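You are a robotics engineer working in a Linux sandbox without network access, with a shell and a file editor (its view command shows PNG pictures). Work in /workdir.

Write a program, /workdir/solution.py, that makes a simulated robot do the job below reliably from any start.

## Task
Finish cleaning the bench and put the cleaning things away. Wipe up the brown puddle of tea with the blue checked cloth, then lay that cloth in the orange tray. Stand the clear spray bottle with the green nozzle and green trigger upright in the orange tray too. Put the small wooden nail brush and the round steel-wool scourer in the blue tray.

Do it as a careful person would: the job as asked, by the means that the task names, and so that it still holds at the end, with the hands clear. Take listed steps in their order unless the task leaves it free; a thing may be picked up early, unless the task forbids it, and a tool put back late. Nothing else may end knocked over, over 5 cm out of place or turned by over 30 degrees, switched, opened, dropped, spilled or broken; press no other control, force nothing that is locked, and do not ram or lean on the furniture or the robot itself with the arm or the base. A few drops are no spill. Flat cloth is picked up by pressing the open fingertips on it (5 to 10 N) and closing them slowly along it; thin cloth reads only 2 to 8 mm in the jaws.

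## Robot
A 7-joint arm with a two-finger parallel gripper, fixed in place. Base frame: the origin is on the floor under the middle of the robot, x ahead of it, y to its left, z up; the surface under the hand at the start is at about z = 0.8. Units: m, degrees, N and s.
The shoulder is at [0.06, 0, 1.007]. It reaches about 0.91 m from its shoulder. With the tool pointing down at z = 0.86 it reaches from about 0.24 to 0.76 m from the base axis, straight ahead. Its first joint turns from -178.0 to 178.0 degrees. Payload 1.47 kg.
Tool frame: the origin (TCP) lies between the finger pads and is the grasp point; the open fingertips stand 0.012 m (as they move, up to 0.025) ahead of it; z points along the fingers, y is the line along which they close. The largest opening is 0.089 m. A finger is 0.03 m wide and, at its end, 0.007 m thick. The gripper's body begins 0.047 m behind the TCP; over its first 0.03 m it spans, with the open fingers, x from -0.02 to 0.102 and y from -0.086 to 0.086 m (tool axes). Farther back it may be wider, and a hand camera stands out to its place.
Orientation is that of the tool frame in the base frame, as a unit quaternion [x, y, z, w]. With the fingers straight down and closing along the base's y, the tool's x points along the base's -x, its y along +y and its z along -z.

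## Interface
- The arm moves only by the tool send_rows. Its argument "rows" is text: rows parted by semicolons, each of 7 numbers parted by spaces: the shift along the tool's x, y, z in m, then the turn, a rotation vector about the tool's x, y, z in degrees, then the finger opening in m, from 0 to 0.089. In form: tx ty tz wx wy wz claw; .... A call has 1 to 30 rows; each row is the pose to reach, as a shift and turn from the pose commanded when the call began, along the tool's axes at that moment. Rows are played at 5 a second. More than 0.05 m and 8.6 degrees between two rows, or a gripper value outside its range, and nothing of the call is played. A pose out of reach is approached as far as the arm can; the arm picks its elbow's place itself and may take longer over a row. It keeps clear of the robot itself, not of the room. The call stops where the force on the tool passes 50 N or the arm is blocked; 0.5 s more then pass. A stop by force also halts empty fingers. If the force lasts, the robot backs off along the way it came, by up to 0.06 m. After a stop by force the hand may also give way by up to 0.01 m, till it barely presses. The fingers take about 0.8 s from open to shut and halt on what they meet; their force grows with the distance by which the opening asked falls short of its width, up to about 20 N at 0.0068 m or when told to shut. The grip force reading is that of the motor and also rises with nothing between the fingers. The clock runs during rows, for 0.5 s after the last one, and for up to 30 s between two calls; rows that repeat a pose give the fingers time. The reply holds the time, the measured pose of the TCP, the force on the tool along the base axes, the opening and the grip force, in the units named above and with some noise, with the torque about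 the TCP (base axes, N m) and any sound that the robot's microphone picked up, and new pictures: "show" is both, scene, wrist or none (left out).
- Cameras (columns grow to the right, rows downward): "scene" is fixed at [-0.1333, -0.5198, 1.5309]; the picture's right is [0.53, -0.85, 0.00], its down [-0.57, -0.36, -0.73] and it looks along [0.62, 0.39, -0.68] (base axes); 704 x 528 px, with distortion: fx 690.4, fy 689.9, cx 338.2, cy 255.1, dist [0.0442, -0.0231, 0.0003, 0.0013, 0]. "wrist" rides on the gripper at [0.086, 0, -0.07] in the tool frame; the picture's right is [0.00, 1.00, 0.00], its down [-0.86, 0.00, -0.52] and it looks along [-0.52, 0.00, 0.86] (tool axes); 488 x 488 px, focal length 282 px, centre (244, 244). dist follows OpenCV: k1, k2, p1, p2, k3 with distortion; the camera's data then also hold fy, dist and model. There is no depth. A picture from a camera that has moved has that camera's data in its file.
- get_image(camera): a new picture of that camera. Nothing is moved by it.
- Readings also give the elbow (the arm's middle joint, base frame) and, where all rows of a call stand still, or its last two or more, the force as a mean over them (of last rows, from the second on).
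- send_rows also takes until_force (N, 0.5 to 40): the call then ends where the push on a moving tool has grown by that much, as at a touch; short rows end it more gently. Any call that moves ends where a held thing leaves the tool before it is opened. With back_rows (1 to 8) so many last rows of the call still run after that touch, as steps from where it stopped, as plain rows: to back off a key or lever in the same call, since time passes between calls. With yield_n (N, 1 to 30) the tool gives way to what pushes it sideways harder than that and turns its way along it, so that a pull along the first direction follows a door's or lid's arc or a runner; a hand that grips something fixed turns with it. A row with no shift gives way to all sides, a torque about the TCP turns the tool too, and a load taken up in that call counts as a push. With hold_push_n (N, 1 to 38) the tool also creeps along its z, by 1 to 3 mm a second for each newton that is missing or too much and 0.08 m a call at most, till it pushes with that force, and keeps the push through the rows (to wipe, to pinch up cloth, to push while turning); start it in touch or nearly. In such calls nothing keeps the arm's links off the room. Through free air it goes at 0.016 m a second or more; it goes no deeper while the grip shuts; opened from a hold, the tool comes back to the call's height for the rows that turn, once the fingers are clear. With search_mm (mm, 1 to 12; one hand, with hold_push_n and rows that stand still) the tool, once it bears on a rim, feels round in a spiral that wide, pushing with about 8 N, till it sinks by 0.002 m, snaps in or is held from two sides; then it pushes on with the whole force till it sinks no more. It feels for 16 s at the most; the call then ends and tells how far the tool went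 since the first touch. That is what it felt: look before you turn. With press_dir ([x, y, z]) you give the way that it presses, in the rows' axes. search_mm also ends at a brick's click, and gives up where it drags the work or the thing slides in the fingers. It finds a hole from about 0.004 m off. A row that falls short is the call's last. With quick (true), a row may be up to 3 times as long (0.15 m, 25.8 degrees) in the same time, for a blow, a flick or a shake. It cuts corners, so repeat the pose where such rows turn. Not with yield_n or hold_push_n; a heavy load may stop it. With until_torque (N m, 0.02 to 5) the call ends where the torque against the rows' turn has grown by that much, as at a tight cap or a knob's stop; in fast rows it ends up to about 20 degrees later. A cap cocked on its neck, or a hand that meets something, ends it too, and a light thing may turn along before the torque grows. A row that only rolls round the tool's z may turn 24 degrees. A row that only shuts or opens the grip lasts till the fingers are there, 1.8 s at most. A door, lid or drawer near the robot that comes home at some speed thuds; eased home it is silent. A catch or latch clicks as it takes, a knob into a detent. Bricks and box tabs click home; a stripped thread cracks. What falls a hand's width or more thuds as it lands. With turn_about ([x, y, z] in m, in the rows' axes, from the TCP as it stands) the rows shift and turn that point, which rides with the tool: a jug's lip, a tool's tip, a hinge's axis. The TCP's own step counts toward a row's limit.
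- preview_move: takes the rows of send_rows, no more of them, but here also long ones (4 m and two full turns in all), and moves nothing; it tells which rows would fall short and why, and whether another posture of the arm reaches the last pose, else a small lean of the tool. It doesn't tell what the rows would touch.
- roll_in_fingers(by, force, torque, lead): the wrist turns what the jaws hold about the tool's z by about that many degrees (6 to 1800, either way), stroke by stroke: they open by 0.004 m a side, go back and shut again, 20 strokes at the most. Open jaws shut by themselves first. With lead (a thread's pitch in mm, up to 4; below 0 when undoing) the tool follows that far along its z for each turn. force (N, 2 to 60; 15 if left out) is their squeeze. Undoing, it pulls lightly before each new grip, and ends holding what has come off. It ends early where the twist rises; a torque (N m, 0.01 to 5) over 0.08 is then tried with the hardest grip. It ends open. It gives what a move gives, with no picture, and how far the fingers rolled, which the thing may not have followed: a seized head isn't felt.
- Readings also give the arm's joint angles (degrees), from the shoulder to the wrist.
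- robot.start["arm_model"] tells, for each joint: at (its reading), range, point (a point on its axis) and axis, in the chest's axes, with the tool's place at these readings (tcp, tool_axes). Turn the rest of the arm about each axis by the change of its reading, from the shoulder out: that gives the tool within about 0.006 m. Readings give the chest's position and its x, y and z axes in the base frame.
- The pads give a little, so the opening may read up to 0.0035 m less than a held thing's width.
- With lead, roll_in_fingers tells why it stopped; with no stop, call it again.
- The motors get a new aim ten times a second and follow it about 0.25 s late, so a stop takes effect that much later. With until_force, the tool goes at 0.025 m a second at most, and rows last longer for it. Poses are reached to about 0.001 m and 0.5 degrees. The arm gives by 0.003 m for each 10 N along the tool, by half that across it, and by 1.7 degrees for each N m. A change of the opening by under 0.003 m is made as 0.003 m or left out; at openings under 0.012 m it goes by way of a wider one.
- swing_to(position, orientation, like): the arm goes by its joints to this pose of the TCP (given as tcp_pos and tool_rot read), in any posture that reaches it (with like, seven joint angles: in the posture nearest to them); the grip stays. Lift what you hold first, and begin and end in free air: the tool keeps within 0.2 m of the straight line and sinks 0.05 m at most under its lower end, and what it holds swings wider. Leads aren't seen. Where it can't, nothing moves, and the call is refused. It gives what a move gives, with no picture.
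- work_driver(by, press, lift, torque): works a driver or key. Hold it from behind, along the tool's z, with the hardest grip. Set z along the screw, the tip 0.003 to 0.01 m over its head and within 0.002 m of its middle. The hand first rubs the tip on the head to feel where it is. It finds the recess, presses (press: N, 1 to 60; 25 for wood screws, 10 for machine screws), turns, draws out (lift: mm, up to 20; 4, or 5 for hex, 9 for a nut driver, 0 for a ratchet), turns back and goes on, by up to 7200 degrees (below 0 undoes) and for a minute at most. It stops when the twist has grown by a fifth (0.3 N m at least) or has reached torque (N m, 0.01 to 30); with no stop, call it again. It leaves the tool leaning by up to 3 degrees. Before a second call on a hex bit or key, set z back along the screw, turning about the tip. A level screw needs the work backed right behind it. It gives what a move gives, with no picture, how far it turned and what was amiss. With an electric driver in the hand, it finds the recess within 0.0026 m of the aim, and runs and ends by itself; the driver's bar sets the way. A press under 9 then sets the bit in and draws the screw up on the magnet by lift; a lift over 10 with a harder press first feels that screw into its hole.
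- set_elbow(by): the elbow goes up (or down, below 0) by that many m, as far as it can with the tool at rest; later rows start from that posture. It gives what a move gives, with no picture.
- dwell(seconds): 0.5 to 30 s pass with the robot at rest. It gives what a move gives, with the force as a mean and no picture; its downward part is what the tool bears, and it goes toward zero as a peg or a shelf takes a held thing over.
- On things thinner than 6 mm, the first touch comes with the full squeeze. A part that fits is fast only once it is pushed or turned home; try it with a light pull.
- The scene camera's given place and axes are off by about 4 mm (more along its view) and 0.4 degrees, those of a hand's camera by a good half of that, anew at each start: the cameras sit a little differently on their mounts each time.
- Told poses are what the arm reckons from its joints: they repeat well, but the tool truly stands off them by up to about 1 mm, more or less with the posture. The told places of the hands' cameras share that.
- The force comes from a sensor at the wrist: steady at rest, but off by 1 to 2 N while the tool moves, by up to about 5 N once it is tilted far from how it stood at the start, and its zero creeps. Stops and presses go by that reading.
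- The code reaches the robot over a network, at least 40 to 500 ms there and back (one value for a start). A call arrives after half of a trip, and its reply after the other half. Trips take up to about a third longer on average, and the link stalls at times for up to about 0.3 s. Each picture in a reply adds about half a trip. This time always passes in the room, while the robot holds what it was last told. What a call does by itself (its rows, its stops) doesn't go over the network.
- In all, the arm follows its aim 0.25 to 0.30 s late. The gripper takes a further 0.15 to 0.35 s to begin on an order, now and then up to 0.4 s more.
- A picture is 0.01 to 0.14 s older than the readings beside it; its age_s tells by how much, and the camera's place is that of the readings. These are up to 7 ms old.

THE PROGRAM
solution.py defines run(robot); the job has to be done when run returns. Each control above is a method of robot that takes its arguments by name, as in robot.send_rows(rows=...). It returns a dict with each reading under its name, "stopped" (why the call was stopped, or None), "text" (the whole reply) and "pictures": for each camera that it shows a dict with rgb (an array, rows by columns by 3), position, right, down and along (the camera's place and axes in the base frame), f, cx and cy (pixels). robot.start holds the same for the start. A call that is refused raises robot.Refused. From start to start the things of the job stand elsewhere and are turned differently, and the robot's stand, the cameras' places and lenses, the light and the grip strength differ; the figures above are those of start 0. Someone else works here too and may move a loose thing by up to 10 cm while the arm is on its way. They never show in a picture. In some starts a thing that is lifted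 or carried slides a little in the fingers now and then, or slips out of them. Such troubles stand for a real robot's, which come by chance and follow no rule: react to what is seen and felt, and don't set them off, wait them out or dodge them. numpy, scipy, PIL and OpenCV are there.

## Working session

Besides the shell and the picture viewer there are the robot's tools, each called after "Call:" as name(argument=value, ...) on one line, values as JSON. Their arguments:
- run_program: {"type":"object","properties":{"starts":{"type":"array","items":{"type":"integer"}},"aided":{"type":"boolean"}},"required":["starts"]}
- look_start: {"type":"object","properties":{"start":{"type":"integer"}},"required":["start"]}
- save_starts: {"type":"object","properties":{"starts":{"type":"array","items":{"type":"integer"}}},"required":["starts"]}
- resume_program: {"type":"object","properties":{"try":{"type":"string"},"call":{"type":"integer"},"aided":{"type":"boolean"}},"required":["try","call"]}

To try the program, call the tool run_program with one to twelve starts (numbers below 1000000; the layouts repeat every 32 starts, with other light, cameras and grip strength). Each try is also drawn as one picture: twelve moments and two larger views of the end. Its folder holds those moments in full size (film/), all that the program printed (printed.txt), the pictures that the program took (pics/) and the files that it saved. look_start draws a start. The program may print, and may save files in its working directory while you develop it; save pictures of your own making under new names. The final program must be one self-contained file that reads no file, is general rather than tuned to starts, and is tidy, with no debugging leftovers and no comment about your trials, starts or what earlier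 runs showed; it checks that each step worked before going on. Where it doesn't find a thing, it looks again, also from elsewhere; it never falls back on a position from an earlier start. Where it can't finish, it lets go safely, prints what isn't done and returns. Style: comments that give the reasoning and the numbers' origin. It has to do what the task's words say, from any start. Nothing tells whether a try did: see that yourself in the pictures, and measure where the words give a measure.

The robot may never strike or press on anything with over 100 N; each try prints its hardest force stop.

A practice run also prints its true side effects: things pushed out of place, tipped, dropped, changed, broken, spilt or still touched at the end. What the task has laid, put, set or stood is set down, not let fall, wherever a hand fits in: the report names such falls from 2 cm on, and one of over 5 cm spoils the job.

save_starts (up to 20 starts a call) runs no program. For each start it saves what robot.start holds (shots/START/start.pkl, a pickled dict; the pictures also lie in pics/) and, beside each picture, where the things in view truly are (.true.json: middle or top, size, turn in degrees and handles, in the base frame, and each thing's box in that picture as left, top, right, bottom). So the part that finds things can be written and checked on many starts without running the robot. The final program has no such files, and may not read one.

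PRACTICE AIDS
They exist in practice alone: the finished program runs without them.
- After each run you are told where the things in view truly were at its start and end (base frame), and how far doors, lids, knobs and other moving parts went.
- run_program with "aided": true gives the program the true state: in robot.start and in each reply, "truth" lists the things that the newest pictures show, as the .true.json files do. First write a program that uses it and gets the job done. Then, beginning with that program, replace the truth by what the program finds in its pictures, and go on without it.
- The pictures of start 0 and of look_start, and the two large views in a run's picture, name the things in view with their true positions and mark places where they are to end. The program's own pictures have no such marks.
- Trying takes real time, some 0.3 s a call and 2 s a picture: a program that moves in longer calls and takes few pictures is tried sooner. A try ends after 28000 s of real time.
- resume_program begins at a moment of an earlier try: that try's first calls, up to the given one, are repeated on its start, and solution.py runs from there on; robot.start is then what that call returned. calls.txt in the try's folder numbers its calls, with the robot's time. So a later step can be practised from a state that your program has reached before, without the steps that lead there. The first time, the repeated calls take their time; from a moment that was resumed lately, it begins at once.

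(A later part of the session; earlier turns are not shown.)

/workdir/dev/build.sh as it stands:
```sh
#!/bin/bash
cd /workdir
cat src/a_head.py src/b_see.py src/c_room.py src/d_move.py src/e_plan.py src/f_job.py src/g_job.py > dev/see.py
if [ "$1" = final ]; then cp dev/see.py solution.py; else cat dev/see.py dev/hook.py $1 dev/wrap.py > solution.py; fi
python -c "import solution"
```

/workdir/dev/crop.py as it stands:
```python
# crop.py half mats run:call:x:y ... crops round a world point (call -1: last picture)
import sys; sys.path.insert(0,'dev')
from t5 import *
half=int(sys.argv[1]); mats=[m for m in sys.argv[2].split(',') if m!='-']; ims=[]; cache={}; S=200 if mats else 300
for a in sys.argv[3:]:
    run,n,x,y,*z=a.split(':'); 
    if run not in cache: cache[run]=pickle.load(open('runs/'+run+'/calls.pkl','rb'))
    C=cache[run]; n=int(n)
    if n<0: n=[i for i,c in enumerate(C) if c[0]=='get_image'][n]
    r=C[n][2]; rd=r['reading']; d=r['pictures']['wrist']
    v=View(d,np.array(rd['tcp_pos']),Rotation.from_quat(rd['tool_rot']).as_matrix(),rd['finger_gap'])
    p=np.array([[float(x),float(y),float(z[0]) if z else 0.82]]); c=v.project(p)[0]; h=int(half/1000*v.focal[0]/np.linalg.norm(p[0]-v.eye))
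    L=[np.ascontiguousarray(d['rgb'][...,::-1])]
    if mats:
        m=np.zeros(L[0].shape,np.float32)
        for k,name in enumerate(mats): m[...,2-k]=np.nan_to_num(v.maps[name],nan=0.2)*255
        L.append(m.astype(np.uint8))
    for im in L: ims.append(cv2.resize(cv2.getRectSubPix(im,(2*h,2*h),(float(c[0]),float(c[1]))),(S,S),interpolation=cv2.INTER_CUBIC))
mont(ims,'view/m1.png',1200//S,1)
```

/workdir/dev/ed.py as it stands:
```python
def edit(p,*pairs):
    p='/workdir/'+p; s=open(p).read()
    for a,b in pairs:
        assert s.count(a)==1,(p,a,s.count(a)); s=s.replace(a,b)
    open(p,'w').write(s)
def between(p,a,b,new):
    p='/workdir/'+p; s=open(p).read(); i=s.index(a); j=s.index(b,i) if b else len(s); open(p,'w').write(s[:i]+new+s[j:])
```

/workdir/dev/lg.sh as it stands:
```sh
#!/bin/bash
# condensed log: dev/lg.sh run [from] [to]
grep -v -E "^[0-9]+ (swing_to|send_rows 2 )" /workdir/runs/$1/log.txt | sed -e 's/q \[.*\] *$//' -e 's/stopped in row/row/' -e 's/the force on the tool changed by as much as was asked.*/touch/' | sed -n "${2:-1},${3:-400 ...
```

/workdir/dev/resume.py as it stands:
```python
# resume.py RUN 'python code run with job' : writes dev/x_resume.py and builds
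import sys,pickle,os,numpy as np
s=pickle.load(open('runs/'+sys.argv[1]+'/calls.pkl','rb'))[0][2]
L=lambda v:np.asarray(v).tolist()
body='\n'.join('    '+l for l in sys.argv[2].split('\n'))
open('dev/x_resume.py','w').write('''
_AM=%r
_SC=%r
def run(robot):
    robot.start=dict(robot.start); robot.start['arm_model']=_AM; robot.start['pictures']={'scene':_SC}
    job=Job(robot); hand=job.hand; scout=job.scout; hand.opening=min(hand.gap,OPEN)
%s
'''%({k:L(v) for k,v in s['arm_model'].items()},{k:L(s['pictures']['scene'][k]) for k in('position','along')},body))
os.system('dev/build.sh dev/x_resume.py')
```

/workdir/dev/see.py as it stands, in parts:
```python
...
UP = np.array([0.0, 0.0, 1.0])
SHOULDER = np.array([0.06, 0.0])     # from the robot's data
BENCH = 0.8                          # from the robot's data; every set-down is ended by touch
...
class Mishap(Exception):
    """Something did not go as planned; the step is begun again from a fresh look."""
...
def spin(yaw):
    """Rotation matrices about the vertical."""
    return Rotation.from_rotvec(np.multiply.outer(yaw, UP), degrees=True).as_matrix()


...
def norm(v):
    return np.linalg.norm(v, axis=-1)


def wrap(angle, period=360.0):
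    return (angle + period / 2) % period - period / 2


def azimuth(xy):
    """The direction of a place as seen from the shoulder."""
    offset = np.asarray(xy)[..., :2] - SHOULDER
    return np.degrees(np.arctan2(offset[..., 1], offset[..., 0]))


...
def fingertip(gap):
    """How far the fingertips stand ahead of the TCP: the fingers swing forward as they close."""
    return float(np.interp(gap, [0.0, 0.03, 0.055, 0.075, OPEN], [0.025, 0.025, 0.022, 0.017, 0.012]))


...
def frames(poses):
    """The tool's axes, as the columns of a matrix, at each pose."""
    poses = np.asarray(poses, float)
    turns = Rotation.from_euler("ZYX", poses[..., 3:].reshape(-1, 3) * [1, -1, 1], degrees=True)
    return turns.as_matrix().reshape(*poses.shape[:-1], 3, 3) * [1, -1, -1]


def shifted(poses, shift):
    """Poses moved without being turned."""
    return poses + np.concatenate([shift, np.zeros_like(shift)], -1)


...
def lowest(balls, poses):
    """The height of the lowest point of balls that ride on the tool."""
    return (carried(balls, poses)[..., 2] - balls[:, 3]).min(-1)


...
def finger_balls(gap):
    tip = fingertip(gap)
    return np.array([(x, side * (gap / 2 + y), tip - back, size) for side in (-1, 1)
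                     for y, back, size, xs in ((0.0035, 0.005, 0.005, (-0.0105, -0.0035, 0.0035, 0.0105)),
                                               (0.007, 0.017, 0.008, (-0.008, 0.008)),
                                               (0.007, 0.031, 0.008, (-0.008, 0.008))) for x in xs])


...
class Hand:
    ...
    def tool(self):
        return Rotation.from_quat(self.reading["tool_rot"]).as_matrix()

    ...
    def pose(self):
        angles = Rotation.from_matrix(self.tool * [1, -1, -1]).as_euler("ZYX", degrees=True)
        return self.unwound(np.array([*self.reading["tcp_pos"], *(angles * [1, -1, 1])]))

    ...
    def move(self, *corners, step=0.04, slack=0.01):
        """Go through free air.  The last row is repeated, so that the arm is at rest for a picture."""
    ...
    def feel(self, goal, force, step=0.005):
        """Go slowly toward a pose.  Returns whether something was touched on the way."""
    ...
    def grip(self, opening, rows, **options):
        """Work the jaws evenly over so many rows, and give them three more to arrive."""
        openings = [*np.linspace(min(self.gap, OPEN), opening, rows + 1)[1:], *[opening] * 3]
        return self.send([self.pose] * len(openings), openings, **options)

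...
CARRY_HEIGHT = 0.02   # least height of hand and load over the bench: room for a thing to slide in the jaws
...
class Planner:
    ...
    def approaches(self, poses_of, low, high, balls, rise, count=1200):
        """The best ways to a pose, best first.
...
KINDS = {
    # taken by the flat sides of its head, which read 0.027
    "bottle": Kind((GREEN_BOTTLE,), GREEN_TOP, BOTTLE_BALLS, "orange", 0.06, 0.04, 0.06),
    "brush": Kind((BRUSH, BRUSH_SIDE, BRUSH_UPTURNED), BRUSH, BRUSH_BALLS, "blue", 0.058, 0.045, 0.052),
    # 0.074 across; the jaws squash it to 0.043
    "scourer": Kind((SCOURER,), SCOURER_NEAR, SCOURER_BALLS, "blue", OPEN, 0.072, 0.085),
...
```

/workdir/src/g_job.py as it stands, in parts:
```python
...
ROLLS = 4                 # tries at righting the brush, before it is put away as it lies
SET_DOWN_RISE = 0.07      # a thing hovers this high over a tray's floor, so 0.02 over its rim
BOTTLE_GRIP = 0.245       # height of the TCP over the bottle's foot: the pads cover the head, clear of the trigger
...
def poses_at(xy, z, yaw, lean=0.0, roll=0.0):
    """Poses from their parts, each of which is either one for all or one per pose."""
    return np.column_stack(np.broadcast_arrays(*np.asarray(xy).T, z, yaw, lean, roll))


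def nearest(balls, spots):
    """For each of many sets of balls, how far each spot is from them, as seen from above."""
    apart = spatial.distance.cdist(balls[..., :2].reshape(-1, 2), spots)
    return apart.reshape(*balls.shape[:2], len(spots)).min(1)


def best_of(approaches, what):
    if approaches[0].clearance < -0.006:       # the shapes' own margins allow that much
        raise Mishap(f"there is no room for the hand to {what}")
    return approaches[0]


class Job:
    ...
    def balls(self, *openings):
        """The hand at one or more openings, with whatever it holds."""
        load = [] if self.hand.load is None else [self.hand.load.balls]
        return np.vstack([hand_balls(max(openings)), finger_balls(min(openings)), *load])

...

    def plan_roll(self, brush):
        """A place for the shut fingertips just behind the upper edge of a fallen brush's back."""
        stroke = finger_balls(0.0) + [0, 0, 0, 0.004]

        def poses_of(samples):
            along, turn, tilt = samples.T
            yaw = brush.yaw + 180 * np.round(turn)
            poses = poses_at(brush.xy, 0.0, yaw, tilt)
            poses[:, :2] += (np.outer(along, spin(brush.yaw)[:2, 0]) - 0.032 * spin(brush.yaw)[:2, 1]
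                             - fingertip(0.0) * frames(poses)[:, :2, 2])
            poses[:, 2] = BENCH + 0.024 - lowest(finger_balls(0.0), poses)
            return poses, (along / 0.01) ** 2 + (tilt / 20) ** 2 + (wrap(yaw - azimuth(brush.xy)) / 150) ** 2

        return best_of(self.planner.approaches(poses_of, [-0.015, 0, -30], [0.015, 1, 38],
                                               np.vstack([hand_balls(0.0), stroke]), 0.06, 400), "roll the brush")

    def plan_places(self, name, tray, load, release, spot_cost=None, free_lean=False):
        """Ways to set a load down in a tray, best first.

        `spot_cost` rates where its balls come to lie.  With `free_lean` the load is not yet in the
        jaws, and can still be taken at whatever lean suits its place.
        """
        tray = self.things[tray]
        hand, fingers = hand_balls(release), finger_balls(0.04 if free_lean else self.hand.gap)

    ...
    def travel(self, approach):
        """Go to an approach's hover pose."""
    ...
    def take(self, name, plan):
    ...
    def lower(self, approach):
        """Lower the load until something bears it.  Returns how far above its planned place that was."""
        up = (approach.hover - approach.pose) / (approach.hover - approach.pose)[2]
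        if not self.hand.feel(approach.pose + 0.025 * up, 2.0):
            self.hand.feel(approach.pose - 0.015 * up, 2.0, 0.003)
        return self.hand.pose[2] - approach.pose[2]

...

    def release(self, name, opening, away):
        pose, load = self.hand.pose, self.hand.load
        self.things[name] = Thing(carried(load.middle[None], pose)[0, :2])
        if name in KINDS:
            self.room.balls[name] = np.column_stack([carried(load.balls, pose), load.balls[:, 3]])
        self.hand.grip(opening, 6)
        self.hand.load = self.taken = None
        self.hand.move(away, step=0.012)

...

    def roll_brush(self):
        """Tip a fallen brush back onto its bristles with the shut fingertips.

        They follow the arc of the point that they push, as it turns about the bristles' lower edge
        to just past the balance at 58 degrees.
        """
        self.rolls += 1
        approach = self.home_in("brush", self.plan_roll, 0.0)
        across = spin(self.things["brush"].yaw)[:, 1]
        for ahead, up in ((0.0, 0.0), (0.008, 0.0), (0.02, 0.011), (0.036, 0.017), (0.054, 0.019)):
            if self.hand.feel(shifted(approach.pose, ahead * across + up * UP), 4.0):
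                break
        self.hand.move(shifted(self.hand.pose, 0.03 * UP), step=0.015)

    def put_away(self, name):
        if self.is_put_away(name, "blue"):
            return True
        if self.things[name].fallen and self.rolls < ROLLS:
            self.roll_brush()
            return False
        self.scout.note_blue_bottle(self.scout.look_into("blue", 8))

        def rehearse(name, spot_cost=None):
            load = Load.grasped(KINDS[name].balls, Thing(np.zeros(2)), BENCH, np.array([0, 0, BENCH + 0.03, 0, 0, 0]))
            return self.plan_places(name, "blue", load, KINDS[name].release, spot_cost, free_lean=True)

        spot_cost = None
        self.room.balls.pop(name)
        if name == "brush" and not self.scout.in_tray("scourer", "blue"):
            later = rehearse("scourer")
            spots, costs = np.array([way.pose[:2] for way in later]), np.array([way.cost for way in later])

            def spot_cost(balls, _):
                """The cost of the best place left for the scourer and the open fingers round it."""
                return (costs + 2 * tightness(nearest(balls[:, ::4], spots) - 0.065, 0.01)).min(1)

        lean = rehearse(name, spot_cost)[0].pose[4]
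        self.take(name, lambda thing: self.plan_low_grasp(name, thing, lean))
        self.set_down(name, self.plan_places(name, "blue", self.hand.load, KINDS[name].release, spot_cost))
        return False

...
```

```bash
cd /workdir; cat dev/ed.py; cat > /tmp/e.py <<'EOF'
import sys; sys.path.insert(0,'dev')
from ed import *
p='src/g_job.py'
between(p,'    def plan_roll(self, brush):','    def plan_places(', '''    def plan_edge_grasp(self, brush):
        """A grasp on no more than the top third of a fallen brush, so that it can be stood on a lower edge."""
        def poses_of(samples):
            along, turn, lean = samples.T
            yaw = brush.yaw + 180 * np.round(turn)
            poses = poses_at(brush.xy + np.outer(along, spin(brush.yaw)[:2, 0]), 0.0, yaw, lean)
            poses[:, :2] -= fingertip(0.035) * frames(poses)[:, :2, 2]
            poses[:, 2] = BENCH + 0.024 - lowest(finger_balls(0.035), poses)
            return poses, (along / 0.015) ** 2 + (lean / 15) ** 2 + (wrap(yaw - azimuth(brush.xy)) / 150) ** 2

        return best_of(self.planner.approaches(poses_of, [-0.015, 0, -20], [0.015, 1, 30],
                                               self.balls(KINDS["brush"].opening, 0.035), 0.07, 400), "take the brush")

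    def plan_roll(self, bristles):
        """A bare place in the middle of the bench to stand the held brush on edge.

        `bristles` is the side toward which it is to be rolled, in the tool's axes.
        """
        load = self.hand.load
        along = np.cross(bristles, load.upward)
        lie = np.column_stack([along, bristles, load.upward])        # the brush's axes in the tool's

        def poses_of(samples):
            direction, distance, turn = samples.T
            direction = self.scout.ahead + direction
            brush = spin(direction + turn) @ Rotation.from_euler("x", -ROLL, degrees=True).as_matrix()
            poses = poses_from(SHOULDER + distance[:, None] * spin(direction)[:, :2, 0], 0.0, brush @ lie.T)
            poses[:, 2] = BENCH - lowest(load.balls, poses)
            return poses, (norm(poses[:, :2] - self.hand.pose[:2]) / 0.3) ** 2

        return best_of(self.planner.approaches(poses_of, [-30, 0.36, -180], [20, 0.56, 180],
                                               self.balls(0.045, self.hand.gap) + [0, 0, 0, 0.015], 0.025),
                       "roll the brush")

''')
between(p,'    def roll_brush(self):','    def put_away(', '''    def roll_brush(self):
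        """Give a fallen brush a quarter turn: from its back onto its side, or from its side onto its bristles."""
        self.rolls += 1
        self.take("brush", self.plan_edge_grasp)
        approach = self.plan_roll(spin(self.things["brush"].yaw)[:, 1] @ self.hand.tool)
        self.travel(approach)
        self.lower(approach)
        self.hand.move(shifted(self.hand.pose, 0.002 * UP))       # room for the lower finger to open
        self.release("brush", self.hand.gap + 0.01, shifted(self.hand.pose, -0.05 * self.hand.tool[:, 2]))

''')
edit(p,('''SET_DOWN_RISE =''','''ROLL = 62.0               # stood on a long edge, the brush balances at 57 degrees
SET_DOWN_RISE ='''),
('''def nearest(balls, spots):''','''def poses_from(xy, z, tools):
    angles = Rotation.from_matrix(tools * [1, -1, -1]).as_euler("ZYX", degrees=True) * [1, -1, 1]
    return poses_at(xy, z, *angles.T)


def nearest(balls, spots):'''))
EOF
python /tmp/e.py; python dev/resume.py 011_start6 'scout.survey()
scout.locate("brush")
job.roll_brush()
print(scout.locate("brush"))' && echo built
```

```text
def edit(p,*pairs):
    p='/workdir/'+p; s=open(p).read()
    for a,b in pairs:
        assert s.count(a)==1,(p,a,s.count(a)); s=s.replace(a,b)
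    open(p,'w').write(s)
def between(p,a,b,new):
    p='/workdir/'+p; s=open(p).read(); i=s.index(a); j=s.index(b,i) if b else len(s); open(p,'w').write(s[:i]+new+s[j:])
built
```

Call:
resume_program(try="011_start6", call=161)

```text
start 6: the program ran to its end; ended at 408 s after 67 calls; force stops 1, the hardest at 50 N; side effects: nail brush tipped; picture: runs/019_start6/film.png
truly, at the start (base frame, m): checked cloth middle [0.417, -0.229, 0.803], its own corners [[0.484, -0.291, 0.805], [0.487, -0.287, 0.806], [0.469, -0.289, 0.809], [0.468, -0.284, 0.808]], 26% lying open; tray top [0.384, 0.201, 0.804], turned -97.0 degrees; green-topped spray bottle middle [0.4, -0.41, 0.907], turned -90.0 degrees; nail brush middle [0.587, -0.176, 0.817], turned -41.0 degrees; tray top [0.81, 0.01, 0.804], turned -90.0 degrees; steel scourer middle [0.702, -0.414, 0.817], turned -15.0 degrees; green nozzle middle [0.4, -0.356, 1.064], turned to 0.0 degrees (shut 0.0, open 90.0); green trigger middle [0.4, -0.355, 1.028], turned to -0.0 degrees (shut 0.0, open 30.0); spray head middle [0.4, -0.408, 0.941], turned -90.0 degrees; kitchen cleaner trigger middle [0.867, -0.286, 1.025], turned to -0.0 degrees (shut 0.0, open 20.0); sponge middle [0.74, -0.21, 0.816]
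truly, at the end (base frame, m): checked cloth middle [0.333, 0.265, 0.819], its own corners [[0.359, 0.318, 0.806], [0.354, 0.317, 0.805], [0.335, 0.324, 0.814], [0.33, 0.328, 0.834]], 11% lying open; tray top [0.384, 0.201, 0.804], turned -97.0 degrees; green-topped spray bottle middle [0.432, 0.256, 0.911], turned 14.0 degrees; nail brush middle [0.627, -0.187, 0.817], turned 41.0 degrees; tray top [0.812, 0.01, 0.804], turned -89.0 degrees; steel scourer middle [0.702, -0.414, 0.817], turned -15.0 degrees; kitchen cleaner trigger middle [0.867, -0.286, 1.025], turned to -0.0 degrees (shut 0.0, open 20.0); spray head middle [0.822, 0.072, 0.945], turned -96.0 degrees; blue trigger middle [0.828, 0.124, 1.032], turned to -0.0 degrees (shut 0.0, open 30.0)
truly, parts that move: green nozzle turns from 0 (shut) to 90 (open) degrees: 0 at the start, 0 to 0 on the way, 0 at the end; green trigger turns from 0 (shut) to 30 (open) degrees: -0 at the start, -0 to -0 on the way, -0 at the end; kitchen cleaner trigger turns from 0 (shut) to 20 (open) degrees: -0 at the start, -0 to -0 on the way, -0 at the end; blue nozzle turns from 0 (shut) to 90 (open) degrees: 0 at the start, 0 to 0 on the way, 0 at the end; soap dispenser pump slides from 0 (shut) to 13 (open) mm: -0 at the start, -0 to -0 on the way, -0 at the end; blue trigger turns from 0 (shut) to 30 (open) degrees: -0 at the start, -0 to -0 on the way, -0 at the end
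Thing(xy=array([ 0.629, -0.183]), yaw=np.float64(41.483935811505205), score=0.9773042190074921, fallen=True, patch=None)
```

```bash
cd /workdir; dev/lg.sh 019_start6 | grep -A60 "== roll"
```

```text
== roll_brush 
== take brush
46 image wrist
  > find brush Thing(0.647 -0.142 y38 s0.84) FALLEN 0.1s
  > approaches  App([ 0.635 -0.151  0.85  37.679 11.681  0.   ] hov[ 0.632 -0.154  0.92 ] cost 1.97 clear 0.008) 0.3s
  > route  n16 z 406 369 329 290 250 211 172 130 clear 0.005 0.4s
47 send_rows 19  t 362.8 p [0.6314, -0.1555, 0.9193] F [0.0, -0.4, -0.4] gap 0.0576 
48 image wrist
  > find brush Thing(0.649 -0.143 y37 s0.98) FALLEN 0.0s
  > approaches  App([ 0.637 -0.152  0.85  37.384 11.658  0.   ] hov[ 0.634 -0.155  0.92 ] cost 2.11 clear 0.006) 0.3s
  > route  n10 z 119 119 120 120 120 120 120 120 120 120 clear 0.009 0.4s
49 send_rows 11  t 366.7 p [0.6339, -0.154, 0.9206] F [-0.1, -0.3, -0.3] gap 0.0576 
50 image wrist
  > home_in brush App([ 0.637 -0.152  0.85  37.384 11.658  0.   ] hov[ 0.634 -0.155  0.92 ] cost 2.11 clear 0.006) 1.7s
51 send_rows 15 {'until_force': 3.0} t 370.6 p [0.637, -0.1528, 0.85] F [-0.1, -0.3, -0.1] gap 0.0576 
52 send_rows 11  t 374.1 p [0.6369, -0.1528, 0.8501] F [0.0, -0.4, 0.0] gap 0.034 
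53 send_rows 4  t 375.6 p [0.6363, -0.1533, 0.8702] F [-0.1, -0.7, -0.8] gap 0.034 
  > approaches  App([  0.568  -0.131   0.836  48.999   5.515 -62.39 ] hov[ 0.53  -0.102  0.861] cost 0.07 clear 0.039) 1.2s
  > route  n10 z 71 71 72 72 72 72 70 67 62 61 clear 0.028 0.4s
54 send_rows 21  t 382.1 p [0.5303, -0.1005, 0.8617] F [-0.9, -1.6, -0.8] gap 0.034 
55 send_rows 1 {'until_force': 2.0} t 383.0 p [0.5298, -0.1019, 0.8609] F [-0.9, -1.9, -0.6] gap 0.034 
56 send_rows 29 {'until_force': 2.0} t 387.4 p [0.5654, -0.1291, 0.8385] F [-1.1, -1.1, -0.6] gap 0.034 q [6, 13, -13, 139, -134, 38, 76] STOP row 19: the force on the tool passed its limit at 50 N (the reading
  > lower  0.002003541363716055 0.0s
58 send_rows 9  t 391.2 p [0.5659, -0.1296, 0.8412] F [-0.2, -2.1, 1.8] gap 0.0435 
59 send_rows 6  t 393.1 p [0.5303, -0.1022, 0.863] F [-0.9, -2.0, 0.1] gap 0.044 
  > route  n20 z 80 114 147 181 215 248 282 316 349 383 clear 0.050 0.0s
60 send_rows 28  t 399.4 p [0.5299, -0.1016, 1.0989] F [-0.4, -1.0, -0.4] gap 0.044 
61 send_rows 13  t 402.7 p [0.5296, -0.1032, 1.2008] F [-0.3, -1.1, -0.1] gap 0.044 
64 image wrist
  > find brush Thing(0.627 -0.183 y39 s0.99) FALLEN 0.1s
67 image wrist
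  > find brush Thing(0.629 -0.183 y41 s0.98) FALLEN 0.0s
real 51
```

```bash
cd /workdir; python dev/crop.py 70 - 019_start6:48:0.647:-0.142 019_start6:64:0.627:-0.185 019_start6:67:0.627:-0.185; grep -n "STOP" runs/019_start6/log.txt | cut -c1-400; python - <<'EOF'
import pickle
C=pickle.load(open('runs/019_start6/calls.pkl','rb'))
for n in (56,57,58,59): print(C[n][2]['text'][:900]); print()
EOF
```

```text
80:56 send_rows 29 {'until_force': 2.0} t 387.4 p [0.5654, -0.1291, 0.8385] F [-1.1, -1.1, -0.6] gap 0.034 q [6, 13, -13, 139, -134, 38, 76] STOP stopped in row 19: the force on the tool passed its limit at 50 N (the readings are from after the stop); the commanded pose is now the measured one 
time: 387.4
tcp_pos: [0.5654, -0.1291, 0.8385]
tool_rot: [0.789, 0.333, 0.25, 0.451]
wrist_force: [-1.1, -1.1, -0.6]
torque: [0.16, -0.04, 0.23]
finger_gap: 0.034
grasp_force: 27.1
joint angles: [6.3, 12.8, -12.6, 139.2, -133.7, 38.1, 75.6]
elbow: [0.1749, 0.0009, 1.281]
joints allow a turn about the tool's z of: [100.0, -330.0]
chest position: [0.0001, -0.0, 1.0069]
chest axes: [[1.0, 0.0, -0.0001], [0.0, 1.0, 0.0], [0.0001, 0.0, 1.0]]
stops so far: 1, the hardest at 50 N
stopped in row 19: the force on the tool passed its limit at 50 N (the readings are from after the stop); the commanded pose is now the measured one

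time: 388.5
tcp_pos: [0.5655, -0.1296, 0.8406]
tool_rot: [0.789, 0.332, 0.25, 0.453]
wrist_force: [-1.1, -1.7, -0.8]
torque: [0.12, -0.08, 0.25]
finger_gap: 0.034
grasp_force: 27.4
joint angles: [6.3, 12.5, -12.7, 139.3, -133.6, 38.3, 75.5]
elbow: [0.1741, 0.0009, 1.282]
joints allow a turn about the tool's z of: [100.0, -330.0]
chest position: [0.0, -0.0, 1.0069]
chest axes: [[1.0, 0.0, 0.0], [0.0, 1.0, 0.0], [0.0, 0.0, 1.0]]
stops so far: 1, the hardest at 50 N

time: 391.2
tcp_pos: [0.5659, -0.1296, 0.8412]
tool_rot: [0.789, 0.332, 0.25, 0.452]
wrist_force: [-0.2, -2.1, 1.8]
mean force: [-0.7, -1.87, 0.63]
torque: [0.21, 0.04, 0.22]
finger_gap: 0.0435
grasp_force: 0.1
joint angles: [6.3, 12.5, -12.7, 139.2, -133.4, 38.1, 75.3]
elbow: [0.1741, 0.0009, 1.282]
joints allow a turn about the tool's z of: [100.0, -330.0]
chest position: [0.0, -0.0, 1.0069]
chest axes: [[1.0, 0.0, 0.0], [0.0, 1.0, 0.0], [0.0, 0.0, 1.0]]
stops so far: 1, the hardest at 50 N

time: 393.1
tcp_pos: [0.5303, -0.1022, 0.863]
tool_rot: [0.789, 0.332, 0.25, 0.453]
wrist_force: [-0.9, -2.0, 0.1]
torque: [0.17, -0.05, 0.27]
finger_gap: 0.044
grasp_force: 0.1
joint angles: [8.8, 2.7, -11.2, 147.6, -127.3, 40.2, 70.1]
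elbow: [0.1261, 0.0001, 1.2969]
joints allow a turn about the tool's z of: [100.0, -240.0]
chest position: [0.0, -0.0, 1.0069]
chest axes: [[1.0, 0.0, 0.0], [0.0, 1.0, 0.0], [0.0, 0.0, 1.0]]
stops so far: 1, the hardest at 50 N
```

View /workdir/view/m1.png

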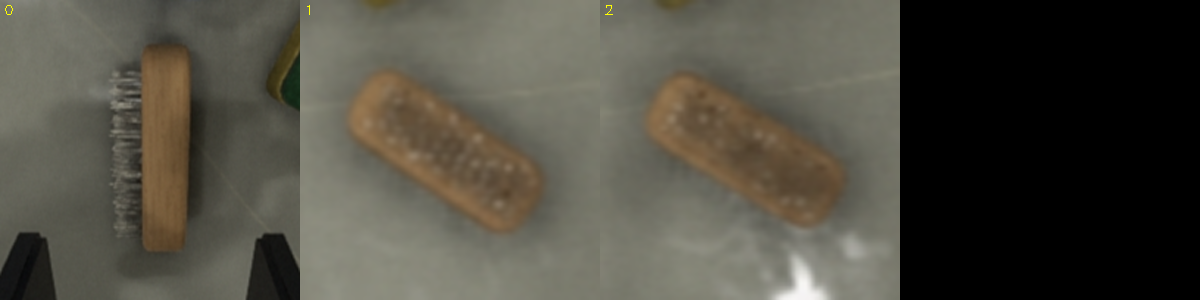

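```bash
cd /workdir; cat > /tmp/e.py <<'EOF'
import sys; sys.path.insert(0,'dev')
from ed import *
p='src/g_job.py'
between(p,'    def roll_brush(self):','    def put_away(', '''    def roll_brush(self):
        """Give a fallen brush a quarter turn: from its back onto its side, or from its side onto its bristles.

        The hand stands it on a long edge, about at the balance, and draws off level.  Once the lower
        finger is out from under it, the upper one sinks by 0.005 and tips it over.
        """
        hand = self.hand
        self.rolls += 1
        self.take("brush", self.plan_edge_grasp)
        approach = self.plan_roll(spin(self.things["brush"].yaw)[:, 1] @ hand.tool)
        self.travel(approach)
        if not hand.feel(shifted(approach.pose, -0.035 * UP), 2.0, 0.0015):
            raise Mishap("the brush did not meet the bench")
        pose, width = hand.pose, hand.gap
        away = -hand.tool[:, 2] * [1, 1, 0] / norm(hand.tool[:2, 2])
        self.release("brush", width + 0.006, shifted(pose, 0.009 * away))
        hand.opening = width - 0.005
        hand.move(shifted(pose, 0.04 * away), shifted(pose, 0.045 * away + 0.03 * UP), step=0.003)

''')
edit(p,('''ROLL = 62.0               # stood on a long edge, the brush balances at 57 degrees''','''ROLL = 58.0               # as far as the hand can roll with the brush's edge, not a finger, on the bench'''),
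('''            poses[:, 2] = BENCH - lowest(load.balls, poses)''','''            poses[:, 2] = BENCH + CARRY_HEIGHT - lowest(load.balls, poses)'''),
('''+ [0, 0, 0, 0.015], 0.025),''','''+ [0, 0, 0, 0.02], 0.001),'''))
EOF
python /tmp/e.py; python dev/resume.py 011_start6 'scout.survey()
scout.locate("brush")
f=hand.send
def g(*a,**k):
    r=f(*a,**k)
    if abs(hand.pose[5])>50: hand.look()
    return r
hand.send=g
job.roll_brush()
print(scout.locate("brush"))' && echo built
```

```text
built
```

Call:
resume_program(try="011_start6", call=161)

```text
start 6: the program ran to its end; ended at 404 s after 64 calls; force stops 0; side effects: nail brush tipped; picture: runs/020_start6/film.png
truly, at the start (base frame, m): checked cloth middle [0.417, -0.229, 0.803], its own corners [[0.484, -0.291, 0.805], [0.487, -0.287, 0.806], [0.469, -0.289, 0.809], [0.468, -0.284, 0.808]], 26% lying open; tray top [0.384, 0.201, 0.804], turned -97.0 degrees; green-topped spray bottle middle [0.4, -0.41, 0.907], turned -90.0 degrees; nail brush middle [0.587, -0.176, 0.817], turned -41.0 degrees; tray top [0.81, 0.01, 0.804], turned -90.0 degrees; steel scourer middle [0.702, -0.414, 0.817], turned -15.0 degrees; green nozzle middle [0.4, -0.356, 1.064], turned to 0.0 degrees (shut 0.0, open 90.0); green trigger middle [0.4, -0.355, 1.028], turned to -0.0 degrees (shut 0.0, open 30.0); spray head middle [0.4, -0.408, 0.941], turned -90.0 degrees; kitchen cleaner trigger middle [0.867, -0.286, 1.025], turned to -0.0 degrees (shut 0.0, open 20.0); sponge middle [0.74, -0.21, 0.816]
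truly, at the end (base frame, m): checked cloth middle [0.333, 0.265, 0.819], its own corners [[0.359, 0.318, 0.806], [0.354, 0.317, 0.805], [0.335, 0.324, 0.814], [0.33, 0.328, 0.834]], 11% lying open; tray top [0.384, 0.201, 0.804], turned -97.0 degrees; green-topped spray bottle middle [0.432, 0.256, 0.911], turned 14.0 degrees; nail brush middle [0.632, -0.042, 0.817], turned 129.0 degrees; tray top [0.812, 0.01, 0.804], turned -89.0 degrees; steel scourer middle [0.702, -0.414, 0.817], turned -15.0 degrees; spray head middle [0.822, 0.072, 0.945], turned -96.0 degrees; sponge middle [0.74, -0.21, 0.816]; kitchen cleaner trigger middle [0.867, -0.286, 1.025], turned to -0.0 degrees (shut 0.0, open 20.0); spray head middle [0.429, 0.255, 0.945], turned 14.0 degrees; green nozzle middle [0.38, 0.243, 1.068], turned to 0.0 degrees (shut 0.0, open 90.0); green trigger middle [0.379, 0.243, 1.032], turned to -0.0 degrees (shut 0.0, open 30.0); blue-topped spray bottle middle [0.822, 0.07, 0.911], turned -96.0 degrees; plastic tray middle [0.812, 0.01, 0.826], turned -89.0 degrees; checked cloth middle [0.388, 0.146, 0.807], its own corners [[0.447, 0.077, 0.809], [0.45, 0.08, 0.81], [0.432, 0.08, 0.813], [0.431, 0.085, 0.813]], 26% lying open
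truly, parts that move: green nozzle turns from 0 (shut) to 90 (open) degrees: 0 at the start, 0 to 0 on the way, 0 at the end; green trigger turns from 0 (shut) to 30 (open) degrees: -0 at the start, -0 to -0 on the way, -0 at the end; kitchen cleaner trigger turns from 0 (shut) to 20 (open) degrees: -0 at the start, -0 to -0 on the way, -0 at the end; blue nozzle turns from 0 (shut) to 90 (open) degrees: 0 at the start, 0 to 0 on the way, 0 at the end; soap dispenser pump slides from 0 (shut) to 13 (open) mm: -0 at the start, -0 to -0 on the way, -0 at the end
ar
    views.append(self.look_from(overview(last, aside)))
                 ~~~~~~~~~~~~~~^^^^^^^^^^^^^^^^^^^^^^^
  File "solution.py", line 913, in look_from
    self.rise()
    ~~~~~~~~~^^
  File "solution.py", line 909, in rise
    self.hand.move(*self.planner.route(goal, hand_balls(self.hand.gap))[0], slack=0.05)
    ~~~~~~~~~~~~~~^^^^^^^^^^^^^^^^^^^^^^^^^^^^^^^^^^^^^^^^^^^^^^^^^^^^^^^^^^^^^^^^^^^^^
  File "solution.py", line 673, in move
    raise Mishap(self.reading["stopped"])
<run_path>.Mishap: stopped in row 14: the held thing left the tool; the commanded pose is now the measured one
```

```bash
cd /workdir; dev/lg.sh 020_start6 | grep -A60 "== roll" | tail -28
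```

```text
62 send_rows 23  t 399.8 p [0.5478, -0.105, 0.8688] F [-1.2, -1.5, -0.5] gap 0.034 
63 image wrist
  > route  n18 z 87 124 161 198 234 271 308 345 382 clear 0.054 0.0s
64 send_rows 19  t 403.6 p [0.548, -0.1044, 1.1203] F [0.1, -1.3, -0.1] gap 0.0287 q [24, -13, -27, 112, -24, 63, 15] STOP row 14: the held thing left the tool; the commanded pose is now the measured one heard:
Traceback (most recent call last):
  File "solution.py", line 1535, in run
    _run(_spy)
    ~~~~^^^^^^
  File "solution.py", line 1505, in run
    print(scout.locate("brush"))
          ~~~~~~~~~~~~^^^^^^^^^
  File "solution.py", line 966, in locate
    thing = self.look_near(name) if name in self.things else None
            ~~~~~~~~~~~~~~^^^^^^
  File "solution.py", line 956, in look_near
    views.append(self.look_from(overview(last, aside)))
                 ~~~~~~~~~~~~~~^^^^^^^^^^^^^^^^^^^^^^^
  File "solution.py", line 913, in look_from
    self.rise()
    ~~~~~~~~~^^
  File "solution.py", line 909, in rise
    self.hand.move(*self.planner.route(goal, hand_balls(self.hand.gap))[0], slack=0.05)
    ~~~~~~~~~~~~~~^^^^^^^^^^^^^^^^^^^^^^^^^^^^^^^^^^^^^^^^^^^^^^^^^^^^^^^^^^^^^^^^^^^^^
  File "solution.py", line 673, in move
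    raise Mishap(self.reading["stopped"])
<run_path>.Mishap: row 14: the held thing left the tool; the commanded pose is now the measured one

real 64
```

```bash
cd /workdir; dev/lg.sh 020_start6 | grep -A60 "== roll" | sed -n 14,26p; python - <<'EOF'
import pickle,cv2,numpy as np
C=pickle.load(open('runs/020_start6/calls.pkl','rb'))
ims=[c[2]['pictures']['wrist']['rgb'][200:440,124:364,::-1] for c in C[53:] if c[0]=='get_image']
cv2.imwrite('view/m1.png',np.hstack([cv2.resize(i,(300,300),interpolation=cv2.INTER_CUBIC) for i in ims]))
EOF
```

```text
  > home_in brush App([ 0.637 -0.152  0.85  37.495 11.753  0.   ] hov[ 0.633 -0.155  0.92 ] cost 2.00 clear 0.006) 1.5s
51 send_rows 15 {'until_force': 3.0} t 373.7 p [0.6371, -0.1523, 0.8502] F [0.1, -0.6, -0.4] gap 0.0576 
52 send_rows 11  t 377.6 p [0.6371, -0.1523, 0.8502] F [0.0, -0.9, -0.5] gap 0.034 
53 send_rows 3  t 378.9 p [0.6358, -0.1532, 0.8705] F [-0.6, -0.3, -0.6] gap 0.034 
  > approaches  App([  0.557  -0.149   0.859   8.264   6.209 -58.681] hov[ 0.557 -0.149  0.86 ] cost 0.08 clear 0.042) 1.1s
  > route  n10 z 70 70 71 72 72 71 69 67 63 60 clear 0.029 0.4s
54 send_rows 24  t 385.9 p [0.5571, -0.1475, 0.86] F [-0.8, -1.7, -0.7] gap 0.034 
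55 image wrist
56 send_rows 25 {'until_force': 2.0} t 390.1 p [0.557, -0.1483, 0.8389] F [-1.2, -1.2, 0.6] gap 0.034 q [26, 24, -25, 125, -72, 51, 56] STOP row 17: touch
57 image wrist
58 send_rows 9  t 392.9 p [0.5569, -0.1483, 0.8387] F [-1.1, -1.5, -0.3] gap 0.0381 
59 image wrist
61 image wrist
```

View /workdir/view/m1.png

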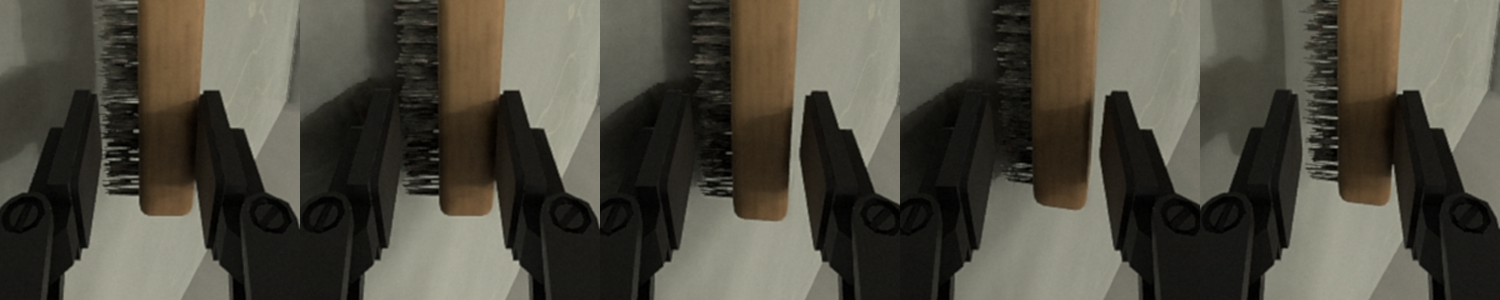

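```bash
cd /workdir; cat > /tmp/e.py <<'EOF'
import sys; sys.path.insert(0,'dev')
from ed import *
p='src/g_job.py'
edit(p,('''        The hand stands it on a long edge, about at the balance, and draws off level.  Once the lower
        finger is out from under it, the upper one sinks by 0.005 and tips it over.
''','''        The hand stands it on a long edge, past the balance, and draws off level: rising, it would
        take the brush along, wedged between the fingers.
'''),
('''        self.release("brush", width + 0.006, shifted(pose, 0.009 * away))
        hand.opening = width - 0.005
        hand.move(shifted(pose, 0.04 * away), shifted(pose, 0.045 * away + 0.03 * UP), step=0.003)
''','''        self.release("brush", width + 0.007, shifted(pose, 0.045 * away), 0.003)
        hand.move(shifted(hand.pose, 0.03 * UP))
        hand.grip(0.06, 3)
'''),
('''    def release(self, name, opening, away):''','''    def release(self, name, opening, away, step=0.012):'''),
('''        self.hand.move(away, step=0.012)''','''        self.hand.move(away, step=step)'''))
EOF
python /tmp/e.py; python dev/resume.py 011_start6 'scout.survey()
scout.locate("brush")
f=hand.send
def g(*a,**k):
    r=f(*a,**k)
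    if abs(hand.pose[5])>50: hand.look()
    return r
hand.send=g
job.roll_brush()
print(scout.locate("brush"))' && echo built
```

```text
built
```

Call:
resume_program(try="011_start6", call=161)

```text
start 6: the program ran to its end; ended at 406 s after 69 calls; force stops 0; side effects: none; picture: runs/021_start6/film.png
truly, at the start (base frame, m): checked cloth middle [0.417, -0.229, 0.803], its own corners [[0.484, -0.291, 0.805], [0.487, -0.287, 0.806], [0.469, -0.289, 0.809], [0.468, -0.284, 0.808]], 26% lying open; tray top [0.384, 0.201, 0.804], turned -97.0 degrees; green-topped spray bottle middle [0.4, -0.41, 0.907], turned -90.0 degrees; nail brush middle [0.587, -0.176, 0.817], turned -41.0 degrees; tray top [0.81, 0.01, 0.804], turned -90.0 degrees; steel scourer middle [0.702, -0.414, 0.817], turned -15.0 degrees; green nozzle middle [0.4, -0.356, 1.064], turned to 0.0 degrees (shut 0.0, open 90.0); green trigger middle [0.4, -0.355, 1.028], turned to -0.0 degrees (shut 0.0, open 30.0); spray head middle [0.4, -0.408, 0.941], turned -90.0 degrees; kitchen cleaner trigger middle [0.867, -0.286, 1.025], turned to -0.0 degrees (shut 0.0, open 20.0); sponge middle [0.74, -0.21, 0.816]
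truly, at the end (base frame, m): checked cloth middle [0.333, 0.265, 0.819], its own corners [[0.359, 0.318, 0.806], [0.354, 0.317, 0.805], [0.335, 0.324, 0.814], [0.33, 0.328, 0.834]], 11% lying open; tray top [0.384, 0.201, 0.804], turned -97.0 degrees; green-topped spray bottle middle [0.432, 0.256, 0.911], turned 14.0 degrees; nail brush middle [0.568, -0.161, 0.817], turned -5.0 degrees; tray top [0.812, 0.01, 0.804], turned -89.0 degrees; steel scourer middle [0.702, -0.414, 0.817], turned -15.0 degrees; green nozzle middle [0.38, 0.243, 1.068], turned to 0.0 degrees (shut 0.0, open 90.0); spray head middle [0.822, 0.072, 0.945], turned -96.0 degrees; spray head middle [0.429, 0.255, 0.945], turned 14.0 degrees; green trigger middle [0.379, 0.243, 1.032], turned to -0.0 degrees (shut 0.0, open 30.0); kitchen cleaner trigger middle [0.867, -0.286, 1.025], turned to -0.0 degrees (shut 0.0, open 20.0)
truly, parts that move: green nozzle turns from 0 (shut) to 90 (open) degrees: 0 at the start, 0 to 0 on the way, 0 at the end; green trigger turns from 0 (shut) to 30 (open) degrees: -0 at the start, -0 to -0 on the way, -0 at the end; kitchen cleaner trigger turns from 0 (shut) to 20 (open) degrees: -0 at the start, -0 to -0 on the way, -0 at the end; blue nozzle turns from 0 (shut) to 90 (open) degrees: 0 at the start, 0 to 0 on the way, 0 at the end; soap dispenser pump slides from 0 (shut) to 13 (open) mm: -0 at the start, -0 to -0 on the way, -0 at the end
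Thing(xy=array([ 0.571, -0.157]), yaw=np.float64(-5.581142013690624), score=0.9999293227990468, fallen=False, patch=None)
```

```bash
cd /workdir; dev/lg.sh 021_start6 | grep -A60 "== roll" | sed -n 18,40p; cat > dev/strip.py <<'EOF'
import pickle,cv2,numpy as np,sys
C=pickle.load(open('runs/'+sys.argv[1]+'/calls.pkl','rb'))
ims=[c[2]['pictures']['wrist']['rgb'][140:440,94:394,::-1] for c in C[int(sys.argv[2]):int(sys.argv[3])] if c[0]=='get_image']
cv2.imwrite('view/m1.png',np.hstack([cv2.resize(i,(240,240),interpolation=cv2.INTER_AREA) for i in ims]))
EOF
python dev/strip.py 021_start6 54 66
```

```text
  > approaches  App([  0.555  -0.149   0.859   6.698   6.479 -58.536] hov[ 0.555 -0.148  0.86 ] cost 0.08 clear 0.042) 1.1s
  > route  n10 z 70 71 72 72 72 71 70 67 63 60 clear 0.029 0.4s
54 send_rows 23  t 382.2 p [0.5549, -0.1479, 0.859] F [-0.8, -1.4, -0.6] gap 0.034 
55 image wrist
56 send_rows 24 {'until_force': 2.0} t 386.4 p [0.5556, -0.1485, 0.8387] F [-1.3, -1.7, 0.2] gap 0.034 q [26, 24, -25, 124, -70, 52, 56] STOP row 16: touch
57 image wrist
58 send_rows 9  t 389.3 p [0.5556, -0.1485, 0.8387] F [-1.3, -1.7, -0.1] gap 0.0399 
59 image wrist
60 send_rows 16  t 393.4 p [0.5468, -0.1043, 0.8386] F [-0.6, -1.9, -0.2] gap 0.0399 
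61 image wrist
63 image wrist
64 send_rows 6  t 397.3 p [0.5474, -0.1039, 0.8683] F [-1.1, -1.7, 0.0] gap 0.0604 
65 image wrist
  > route  n18 z 87 124 160 197 234 271 308 345 382 clear 0.059 0.0s
66 send_rows 19  t 402.1 p [0.5467, -0.1043, 1.2005] F [-0.6, -0.9, -0.3] gap 0.0604 
69 image wrist
  > find brush Thing(0.571 -0.157 y-6 s1.00) 0.1s
real 56
```

View /workdir/view/m1.png

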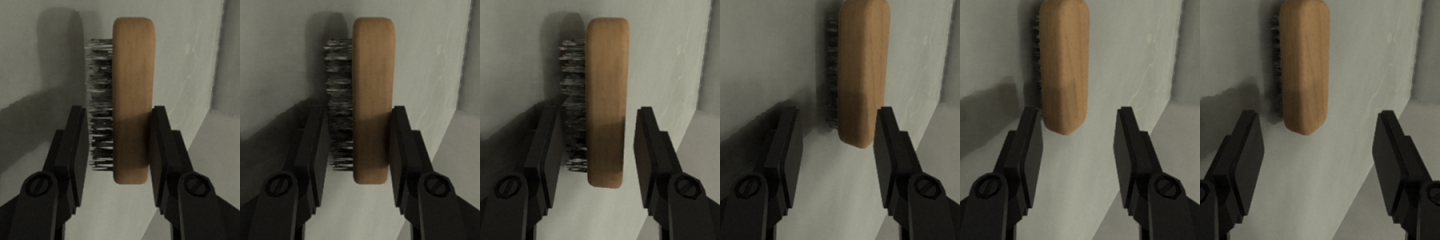

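```bash
cd /workdir; python dev/resume.py 011_start9 'print(job.attempt("brush",lambda: job.put_away("brush")))' && echo built
```

```text
built
```

Call:
resume_program(try="011_start9", call=135)

```text
start 9: the program ran to its end; ended at 582 s after 130 calls; force stops 0; side effects: none; picture: runs/022_start9/film.png
truly, at the start (base frame, m): checked cloth middle [0.367, -0.279, 0.803], its own corners [[0.434, -0.341, 0.805], [0.437, -0.337, 0.806], [0.419, -0.339, 0.809], [0.418, -0.334, 0.808]], 26% lying open; tray top [0.346, 0.165, 0.804], turned 42.0 degrees; green-topped spray bottle middle [0.35, -0.46, 0.907], turned -90.0 degrees; nail brush middle [0.517, -0.3, 0.817], turned -84.0 degrees; steel scourer middle [0.709, -0.435, 0.817], turned -7.0 degrees; green nozzle middle [0.35, -0.406, 1.064], turned to 0.0 degrees (shut 0.0, open 90.0); spray head middle [0.35, -0.458, 0.941], turned -90.0 degrees; green trigger middle [0.35, -0.405, 1.028], turned to -0.0 degrees (shut 0.0, open 30.0)
truly, at the end (base frame, m): checked cloth middle [0.351, 0.088, 0.818], its own corners [[0.298, 0.053, 0.805], [0.302, 0.049, 0.805], [0.308, 0.035, 0.822], [0.312, 0.04, 0.825]], 11% lying open; tray top [0.346, 0.165, 0.804], turned 42.0 degrees; green-topped spray bottle middle [0.28, 0.159, 0.911], turned 14.0 degrees; nail brush middle [0.796, -0.09, 0.821], turned 53.0 degrees; tray top [0.76, -0.04, 0.804], turned -90.0 degrees; steel scourer middle [0.709, -0.435, 0.817], turned -7.0 degrees; spray head middle [0.771, 0.022, 0.945], turned -97.0 degrees; blue nozzle middle [0.778, 0.073, 1.068], turned to 0.0 degrees (shut 0.0, open 90.0); blue trigger middle [0.778, 0.074, 1.032], turned to -0.0 degrees (shut 0.0, open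 30.0); blue-topped spray bottle middle [0.771, 0.019, 0.911], turned -97.0 degrees; kitchen cleaner trigger middle [0.817, -0.336, 1.025], turned to -0.0 degrees (shut 0.0, open 20.0); soap dispenser pump middle [0.91, -0.25, 0.958], slid to -0.0 (shut 0.0, open 0.013); plastic tray middle [0.76, -0.04, 0.826], turned -90.0 degrees; measuring jug middle [0.725, 0.2, 0.872], turned 110.0 degrees; sponge middle [0.69, -0.26, 0.816]
truly, parts that move: green nozzle turns from 0 (shut) to 90 (open) degrees: 0 at the start, 0 to 0 on the way, 0 at the end; green trigger turns from 0 (shut) to 30 (open) degrees: -0 at the start, -0 to -0 on the way, -0 at the end; kitchen cleaner trigger turns from 0 (shut) to 20 (open) degrees: -0 at the start, -0 to -0 on the way, -0 at the end; soap dispenser pump slides from 0 (shut) to 13 (open) mm: -0 at the start, -0 to -0 on the way, -0 at the end; blue trigger turns from 0 (shut) to 30 (open) degrees: -0 at the start, -0 to -0 on the way, -0 at the end; blue nozzle turns from 0 (shut) to 90 (open) degrees: 0 at the start, 0 to 0 on the way, 0 at the end
While trying to brush: the jaws do not hold the brush
True
```

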